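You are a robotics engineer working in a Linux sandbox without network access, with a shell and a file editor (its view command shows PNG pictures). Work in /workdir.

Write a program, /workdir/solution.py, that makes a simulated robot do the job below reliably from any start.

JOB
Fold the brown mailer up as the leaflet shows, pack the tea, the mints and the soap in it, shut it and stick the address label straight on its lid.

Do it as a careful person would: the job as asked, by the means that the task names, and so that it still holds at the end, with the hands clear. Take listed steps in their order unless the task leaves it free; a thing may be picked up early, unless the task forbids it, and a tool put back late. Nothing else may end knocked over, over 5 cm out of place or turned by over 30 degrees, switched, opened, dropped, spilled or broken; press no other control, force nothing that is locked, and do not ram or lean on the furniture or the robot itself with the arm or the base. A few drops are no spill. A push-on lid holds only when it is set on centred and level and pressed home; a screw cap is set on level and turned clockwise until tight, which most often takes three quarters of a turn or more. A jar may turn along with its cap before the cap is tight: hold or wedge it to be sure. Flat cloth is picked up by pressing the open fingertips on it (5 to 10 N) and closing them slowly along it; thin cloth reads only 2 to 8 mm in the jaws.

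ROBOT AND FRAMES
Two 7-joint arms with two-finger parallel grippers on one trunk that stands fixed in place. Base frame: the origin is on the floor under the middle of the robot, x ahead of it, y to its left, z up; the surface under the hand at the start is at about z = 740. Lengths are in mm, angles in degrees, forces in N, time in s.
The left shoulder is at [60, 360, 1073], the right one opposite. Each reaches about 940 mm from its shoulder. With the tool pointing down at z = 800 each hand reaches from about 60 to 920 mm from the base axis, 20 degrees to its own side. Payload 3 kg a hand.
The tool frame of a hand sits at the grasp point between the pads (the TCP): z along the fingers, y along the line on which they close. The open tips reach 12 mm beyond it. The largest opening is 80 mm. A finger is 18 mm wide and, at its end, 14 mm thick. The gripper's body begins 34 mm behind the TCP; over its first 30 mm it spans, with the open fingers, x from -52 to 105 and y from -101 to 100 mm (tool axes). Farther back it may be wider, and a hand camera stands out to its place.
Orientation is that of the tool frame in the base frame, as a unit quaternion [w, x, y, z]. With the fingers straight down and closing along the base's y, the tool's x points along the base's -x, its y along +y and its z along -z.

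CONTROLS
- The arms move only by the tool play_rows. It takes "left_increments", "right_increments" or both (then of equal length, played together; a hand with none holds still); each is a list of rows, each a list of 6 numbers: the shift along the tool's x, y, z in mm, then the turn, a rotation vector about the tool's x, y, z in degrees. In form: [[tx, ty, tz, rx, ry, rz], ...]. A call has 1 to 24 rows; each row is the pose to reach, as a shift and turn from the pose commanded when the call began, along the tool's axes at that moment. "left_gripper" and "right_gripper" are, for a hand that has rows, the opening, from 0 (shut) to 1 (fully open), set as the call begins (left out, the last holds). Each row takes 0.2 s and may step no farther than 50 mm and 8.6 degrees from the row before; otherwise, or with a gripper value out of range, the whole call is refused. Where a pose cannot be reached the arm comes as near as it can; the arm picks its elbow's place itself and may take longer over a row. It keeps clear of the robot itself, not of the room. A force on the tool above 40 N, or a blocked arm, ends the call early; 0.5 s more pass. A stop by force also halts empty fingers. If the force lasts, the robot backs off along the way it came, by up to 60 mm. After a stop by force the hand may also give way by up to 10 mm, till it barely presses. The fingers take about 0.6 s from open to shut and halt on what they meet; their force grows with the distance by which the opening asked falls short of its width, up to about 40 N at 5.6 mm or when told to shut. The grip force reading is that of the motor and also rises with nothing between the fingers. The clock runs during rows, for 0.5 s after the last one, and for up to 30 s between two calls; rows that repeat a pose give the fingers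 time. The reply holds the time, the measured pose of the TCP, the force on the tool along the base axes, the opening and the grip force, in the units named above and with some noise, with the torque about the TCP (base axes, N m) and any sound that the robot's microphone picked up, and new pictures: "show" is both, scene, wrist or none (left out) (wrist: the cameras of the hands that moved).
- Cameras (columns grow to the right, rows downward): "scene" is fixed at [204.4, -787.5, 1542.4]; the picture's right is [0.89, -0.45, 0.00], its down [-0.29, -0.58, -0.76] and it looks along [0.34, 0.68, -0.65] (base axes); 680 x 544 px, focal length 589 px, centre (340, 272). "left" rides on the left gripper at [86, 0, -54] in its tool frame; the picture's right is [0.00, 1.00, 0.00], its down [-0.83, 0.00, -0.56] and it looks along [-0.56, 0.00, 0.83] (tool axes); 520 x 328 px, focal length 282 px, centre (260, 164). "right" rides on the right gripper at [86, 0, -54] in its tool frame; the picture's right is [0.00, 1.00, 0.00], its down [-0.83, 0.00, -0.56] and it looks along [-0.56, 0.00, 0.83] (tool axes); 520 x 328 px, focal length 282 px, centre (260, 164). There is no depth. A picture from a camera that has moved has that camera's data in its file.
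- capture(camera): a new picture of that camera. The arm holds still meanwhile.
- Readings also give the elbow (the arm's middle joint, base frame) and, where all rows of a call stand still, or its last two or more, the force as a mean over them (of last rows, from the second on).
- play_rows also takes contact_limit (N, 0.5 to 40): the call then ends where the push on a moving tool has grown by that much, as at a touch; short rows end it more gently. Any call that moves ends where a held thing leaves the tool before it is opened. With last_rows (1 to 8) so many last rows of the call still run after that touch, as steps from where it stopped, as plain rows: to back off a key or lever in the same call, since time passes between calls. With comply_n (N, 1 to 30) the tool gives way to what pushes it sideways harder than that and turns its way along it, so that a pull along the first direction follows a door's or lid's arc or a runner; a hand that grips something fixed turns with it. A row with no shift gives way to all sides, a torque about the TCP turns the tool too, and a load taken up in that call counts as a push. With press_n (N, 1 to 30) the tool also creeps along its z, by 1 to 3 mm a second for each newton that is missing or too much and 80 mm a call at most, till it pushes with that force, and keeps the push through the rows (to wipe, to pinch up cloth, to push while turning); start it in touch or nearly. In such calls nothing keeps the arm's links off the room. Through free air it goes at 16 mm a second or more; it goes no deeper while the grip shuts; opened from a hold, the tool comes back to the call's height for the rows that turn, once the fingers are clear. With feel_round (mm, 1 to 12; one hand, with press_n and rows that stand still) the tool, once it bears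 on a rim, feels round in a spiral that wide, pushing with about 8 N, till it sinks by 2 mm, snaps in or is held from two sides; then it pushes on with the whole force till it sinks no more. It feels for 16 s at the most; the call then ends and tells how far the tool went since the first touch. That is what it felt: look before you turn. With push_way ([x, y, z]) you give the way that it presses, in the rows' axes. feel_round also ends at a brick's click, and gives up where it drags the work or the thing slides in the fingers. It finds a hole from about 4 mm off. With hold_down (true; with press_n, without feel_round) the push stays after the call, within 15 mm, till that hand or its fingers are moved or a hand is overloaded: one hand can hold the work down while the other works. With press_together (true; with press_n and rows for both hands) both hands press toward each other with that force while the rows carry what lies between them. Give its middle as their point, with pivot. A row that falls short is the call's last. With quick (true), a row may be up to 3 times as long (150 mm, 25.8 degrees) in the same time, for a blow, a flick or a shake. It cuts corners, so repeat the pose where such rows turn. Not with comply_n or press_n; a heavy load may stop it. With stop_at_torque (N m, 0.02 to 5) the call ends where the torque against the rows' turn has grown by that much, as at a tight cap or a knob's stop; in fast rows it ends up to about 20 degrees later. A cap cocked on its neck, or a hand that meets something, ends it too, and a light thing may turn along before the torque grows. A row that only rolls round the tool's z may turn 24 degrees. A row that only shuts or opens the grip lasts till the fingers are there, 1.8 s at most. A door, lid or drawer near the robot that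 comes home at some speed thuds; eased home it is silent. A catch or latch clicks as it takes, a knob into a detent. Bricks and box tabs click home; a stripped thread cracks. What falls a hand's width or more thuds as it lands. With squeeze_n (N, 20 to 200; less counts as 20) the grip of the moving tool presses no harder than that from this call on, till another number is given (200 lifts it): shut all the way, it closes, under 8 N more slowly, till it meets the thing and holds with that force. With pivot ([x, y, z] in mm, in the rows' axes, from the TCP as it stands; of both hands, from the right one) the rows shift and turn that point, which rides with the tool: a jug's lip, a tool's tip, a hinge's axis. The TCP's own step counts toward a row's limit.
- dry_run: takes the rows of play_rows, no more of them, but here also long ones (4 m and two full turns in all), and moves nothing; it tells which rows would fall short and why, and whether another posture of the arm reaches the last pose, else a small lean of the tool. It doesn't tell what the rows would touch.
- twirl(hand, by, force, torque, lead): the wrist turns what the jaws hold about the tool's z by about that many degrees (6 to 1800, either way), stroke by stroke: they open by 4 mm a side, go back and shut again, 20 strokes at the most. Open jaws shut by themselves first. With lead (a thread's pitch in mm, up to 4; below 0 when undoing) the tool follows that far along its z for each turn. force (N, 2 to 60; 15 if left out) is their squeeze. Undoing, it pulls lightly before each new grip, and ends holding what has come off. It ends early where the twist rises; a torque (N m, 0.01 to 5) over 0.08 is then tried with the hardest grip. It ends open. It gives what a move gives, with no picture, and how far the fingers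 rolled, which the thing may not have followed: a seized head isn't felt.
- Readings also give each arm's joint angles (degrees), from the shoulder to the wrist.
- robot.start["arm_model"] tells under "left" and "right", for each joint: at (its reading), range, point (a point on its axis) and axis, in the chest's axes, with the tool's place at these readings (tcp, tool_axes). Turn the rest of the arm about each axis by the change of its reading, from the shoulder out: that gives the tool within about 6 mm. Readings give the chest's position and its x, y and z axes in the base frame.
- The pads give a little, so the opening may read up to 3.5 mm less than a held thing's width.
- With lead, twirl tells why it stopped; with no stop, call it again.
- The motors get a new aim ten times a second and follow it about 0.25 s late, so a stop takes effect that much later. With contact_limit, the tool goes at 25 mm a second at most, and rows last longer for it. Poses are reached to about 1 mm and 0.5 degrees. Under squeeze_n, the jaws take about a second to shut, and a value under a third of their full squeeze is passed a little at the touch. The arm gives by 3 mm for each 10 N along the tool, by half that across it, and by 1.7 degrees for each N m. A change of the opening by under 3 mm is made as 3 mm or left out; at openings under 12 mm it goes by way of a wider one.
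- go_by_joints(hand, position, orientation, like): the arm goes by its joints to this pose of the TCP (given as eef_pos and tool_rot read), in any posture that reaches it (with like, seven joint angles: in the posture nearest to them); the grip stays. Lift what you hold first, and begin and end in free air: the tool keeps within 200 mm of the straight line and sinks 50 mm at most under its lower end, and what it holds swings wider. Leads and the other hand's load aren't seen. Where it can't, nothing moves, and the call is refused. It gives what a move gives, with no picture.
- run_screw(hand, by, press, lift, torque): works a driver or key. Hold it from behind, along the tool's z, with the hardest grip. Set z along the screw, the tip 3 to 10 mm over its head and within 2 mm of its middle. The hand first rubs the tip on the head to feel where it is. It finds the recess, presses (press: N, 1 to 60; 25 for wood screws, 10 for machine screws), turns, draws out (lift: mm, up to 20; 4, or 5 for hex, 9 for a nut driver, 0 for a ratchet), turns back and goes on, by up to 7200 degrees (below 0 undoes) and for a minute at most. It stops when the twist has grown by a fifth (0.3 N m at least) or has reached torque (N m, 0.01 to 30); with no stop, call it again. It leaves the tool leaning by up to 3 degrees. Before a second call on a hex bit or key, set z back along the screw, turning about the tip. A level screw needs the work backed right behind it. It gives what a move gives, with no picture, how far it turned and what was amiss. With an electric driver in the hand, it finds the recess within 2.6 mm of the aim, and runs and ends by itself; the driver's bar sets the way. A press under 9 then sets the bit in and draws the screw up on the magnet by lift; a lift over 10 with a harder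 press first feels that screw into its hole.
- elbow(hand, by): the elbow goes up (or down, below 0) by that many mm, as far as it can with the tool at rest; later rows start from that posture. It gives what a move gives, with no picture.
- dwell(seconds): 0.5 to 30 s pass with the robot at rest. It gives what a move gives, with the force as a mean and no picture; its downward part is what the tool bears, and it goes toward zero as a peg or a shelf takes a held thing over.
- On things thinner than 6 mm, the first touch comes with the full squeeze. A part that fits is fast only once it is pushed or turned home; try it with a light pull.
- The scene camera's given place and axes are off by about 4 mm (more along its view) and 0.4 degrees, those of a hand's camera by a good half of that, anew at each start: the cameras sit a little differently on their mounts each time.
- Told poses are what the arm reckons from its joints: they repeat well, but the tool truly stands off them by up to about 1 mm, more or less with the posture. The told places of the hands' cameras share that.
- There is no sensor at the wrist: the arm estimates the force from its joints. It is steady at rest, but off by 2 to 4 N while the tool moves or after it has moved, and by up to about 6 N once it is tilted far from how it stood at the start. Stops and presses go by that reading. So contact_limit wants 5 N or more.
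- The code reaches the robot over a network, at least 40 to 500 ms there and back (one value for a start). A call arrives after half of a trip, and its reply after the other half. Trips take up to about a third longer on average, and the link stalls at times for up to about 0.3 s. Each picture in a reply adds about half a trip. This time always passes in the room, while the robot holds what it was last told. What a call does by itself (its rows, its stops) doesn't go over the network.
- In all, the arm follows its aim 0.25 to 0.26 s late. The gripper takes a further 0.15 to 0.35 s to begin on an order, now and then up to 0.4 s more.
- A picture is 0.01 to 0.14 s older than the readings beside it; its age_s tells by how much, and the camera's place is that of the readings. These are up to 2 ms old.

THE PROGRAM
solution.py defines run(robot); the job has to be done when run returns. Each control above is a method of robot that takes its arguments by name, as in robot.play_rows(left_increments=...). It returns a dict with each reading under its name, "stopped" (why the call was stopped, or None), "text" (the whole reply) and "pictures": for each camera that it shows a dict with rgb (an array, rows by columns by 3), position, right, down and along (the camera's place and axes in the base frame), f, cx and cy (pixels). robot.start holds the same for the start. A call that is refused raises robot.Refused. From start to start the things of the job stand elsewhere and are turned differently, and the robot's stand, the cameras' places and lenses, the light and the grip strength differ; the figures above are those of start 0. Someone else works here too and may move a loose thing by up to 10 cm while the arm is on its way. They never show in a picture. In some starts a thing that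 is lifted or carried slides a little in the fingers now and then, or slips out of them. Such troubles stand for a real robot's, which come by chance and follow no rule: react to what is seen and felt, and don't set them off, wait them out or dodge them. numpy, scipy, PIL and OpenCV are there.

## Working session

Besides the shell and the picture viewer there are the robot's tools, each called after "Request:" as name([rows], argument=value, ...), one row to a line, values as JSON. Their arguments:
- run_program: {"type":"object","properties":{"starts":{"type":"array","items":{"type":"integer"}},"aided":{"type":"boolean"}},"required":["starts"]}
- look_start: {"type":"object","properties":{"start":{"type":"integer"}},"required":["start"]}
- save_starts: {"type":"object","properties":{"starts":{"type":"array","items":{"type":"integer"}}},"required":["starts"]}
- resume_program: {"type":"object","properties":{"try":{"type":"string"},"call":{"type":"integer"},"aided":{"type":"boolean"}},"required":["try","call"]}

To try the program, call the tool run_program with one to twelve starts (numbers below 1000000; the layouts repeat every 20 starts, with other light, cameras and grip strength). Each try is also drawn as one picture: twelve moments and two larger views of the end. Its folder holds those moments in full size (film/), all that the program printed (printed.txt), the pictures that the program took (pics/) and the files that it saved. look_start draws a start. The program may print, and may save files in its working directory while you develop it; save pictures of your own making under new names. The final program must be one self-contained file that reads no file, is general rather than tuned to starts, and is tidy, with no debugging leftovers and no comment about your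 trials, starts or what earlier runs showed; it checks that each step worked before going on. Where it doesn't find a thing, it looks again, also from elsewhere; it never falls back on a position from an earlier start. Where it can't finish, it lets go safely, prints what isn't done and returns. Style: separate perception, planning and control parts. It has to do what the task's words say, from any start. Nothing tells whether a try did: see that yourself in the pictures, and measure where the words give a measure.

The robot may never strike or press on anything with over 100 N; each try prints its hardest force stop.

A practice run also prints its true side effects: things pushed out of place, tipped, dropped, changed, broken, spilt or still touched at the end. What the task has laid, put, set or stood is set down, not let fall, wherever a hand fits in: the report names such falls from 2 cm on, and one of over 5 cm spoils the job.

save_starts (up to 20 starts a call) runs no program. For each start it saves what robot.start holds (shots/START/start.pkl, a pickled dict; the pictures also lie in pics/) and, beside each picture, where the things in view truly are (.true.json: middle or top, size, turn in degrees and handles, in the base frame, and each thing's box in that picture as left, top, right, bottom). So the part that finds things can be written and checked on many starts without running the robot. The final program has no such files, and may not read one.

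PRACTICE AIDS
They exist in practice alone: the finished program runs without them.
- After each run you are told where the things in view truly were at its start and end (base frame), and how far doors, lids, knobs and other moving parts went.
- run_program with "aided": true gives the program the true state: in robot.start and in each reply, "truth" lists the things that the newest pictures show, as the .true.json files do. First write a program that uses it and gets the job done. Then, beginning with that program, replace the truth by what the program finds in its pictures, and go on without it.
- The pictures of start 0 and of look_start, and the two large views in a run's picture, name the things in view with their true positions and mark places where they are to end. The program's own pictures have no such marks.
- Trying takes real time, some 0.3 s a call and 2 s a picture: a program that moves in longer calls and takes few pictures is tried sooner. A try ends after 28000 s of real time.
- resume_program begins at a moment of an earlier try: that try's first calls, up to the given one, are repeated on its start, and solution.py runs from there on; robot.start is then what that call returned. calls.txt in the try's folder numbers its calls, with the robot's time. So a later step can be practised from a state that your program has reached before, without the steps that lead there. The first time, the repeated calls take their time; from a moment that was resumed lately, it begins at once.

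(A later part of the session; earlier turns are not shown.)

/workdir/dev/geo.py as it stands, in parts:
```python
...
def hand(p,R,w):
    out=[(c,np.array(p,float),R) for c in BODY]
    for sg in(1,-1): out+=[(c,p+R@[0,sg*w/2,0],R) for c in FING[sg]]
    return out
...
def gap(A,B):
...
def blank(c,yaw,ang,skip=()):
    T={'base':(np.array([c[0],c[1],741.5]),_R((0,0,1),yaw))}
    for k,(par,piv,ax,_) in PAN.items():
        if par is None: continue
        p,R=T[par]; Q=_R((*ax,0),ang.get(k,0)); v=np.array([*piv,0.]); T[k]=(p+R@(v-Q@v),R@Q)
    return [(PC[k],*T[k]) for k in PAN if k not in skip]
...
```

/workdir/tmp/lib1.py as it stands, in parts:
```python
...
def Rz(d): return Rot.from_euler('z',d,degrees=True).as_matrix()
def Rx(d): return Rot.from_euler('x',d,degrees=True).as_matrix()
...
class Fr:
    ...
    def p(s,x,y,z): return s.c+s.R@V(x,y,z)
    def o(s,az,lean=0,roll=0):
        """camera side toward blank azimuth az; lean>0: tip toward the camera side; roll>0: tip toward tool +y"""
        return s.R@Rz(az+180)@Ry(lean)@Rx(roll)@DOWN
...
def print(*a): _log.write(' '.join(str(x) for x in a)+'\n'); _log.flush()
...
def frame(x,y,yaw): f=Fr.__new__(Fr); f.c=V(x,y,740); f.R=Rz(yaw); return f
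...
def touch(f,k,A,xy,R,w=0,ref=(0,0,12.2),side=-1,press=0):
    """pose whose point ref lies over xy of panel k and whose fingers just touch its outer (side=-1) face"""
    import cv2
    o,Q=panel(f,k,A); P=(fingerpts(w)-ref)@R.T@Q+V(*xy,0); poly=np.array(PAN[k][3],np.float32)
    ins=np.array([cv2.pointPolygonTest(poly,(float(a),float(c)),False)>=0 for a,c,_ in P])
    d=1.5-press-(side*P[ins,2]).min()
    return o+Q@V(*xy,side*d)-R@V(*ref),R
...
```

```bash
cd /workdir
grep -n "" runs/047*/calls.txt | sed -n '56,64p' | tr '\n' ' '
cat > tmp/t5.py <<'E'
exec(open('/workdir/dev/opt.py').read())
from scipy.optimize import minimize
f=frame(440,0,-90); E=dict(rbe=90,lbe=90,rfe=90,lfe=90)
def lying(f,A):
    """blank parts with the back wall flat on the table"""
    B=geo.blank(f.c,math.degrees(math.atan2(f.R[1,0],f.R[0,0])),A); Q=f.R@Rx(-A['bw'])@f.R.T; c=f.p(0,61.5,1.5)
    return [(x,c+Q@(p-c),Q@R) for x,p,R in B]
B=lying(f,dict(E,bw=78))
def pose(v,w,az):
    R=f.R@Rx(-v[0])@Rz(v[1])@f.R.T@f.o(az); return touch(f,'bw',{},(v[2],v[3]),R,w,side=1)
def sc(v,w,az):
    H=geo.hand(*pose(v,w,az),w); return min(geo.gap(H[:6],B),geo.gap(H[6:],[x for x in B if x[0].name not in('bw','lid')]))
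for az in(-90,90):
  for y in (80,90):
    best=[]
    for lean in (15,22,30,38):
        for yaw in (15,25,35,45):
            for x in(-30,0,30): best.append((sc((lean,yaw,x,y),0,az),lean,yaw,x))
    print(az,y,sorted(best)[-2:])
E
python tmp/t5.py
```

```text
56:56 99.1 s play_rows 57:57 99.2 s capture 58:58 100.1 s play_rows 59:59 103.6 s go_by_joints 60:60 105.8 s play_rows 61:61 108.5 s go_by_joints 62:62 112.0 s go_by_joints 63:63 113.8 s play_rows 64:64 115.2 s play_rows -90 80 [((4.2, 'cam', 'rfe'), 38, 35, 30), ((4.8, 'cam', 'base'), 38, 25, 0)]
-90 90 [((5.8, 'body', 'lbe'), 38, 25, 0), ((6.4, 'body', 'rbe'), 38, 25, 30)]
90 80 [((3.3, 'cam', 'lid'), 38, 35, 0), ((5.2, 'tip', 'base'), 30, 25, 0)]
90 90 [((7.7, 'body', 'base'), 30, 35, 0), ((7.7, 'body', 'base'), 30, 35, 30)]
```

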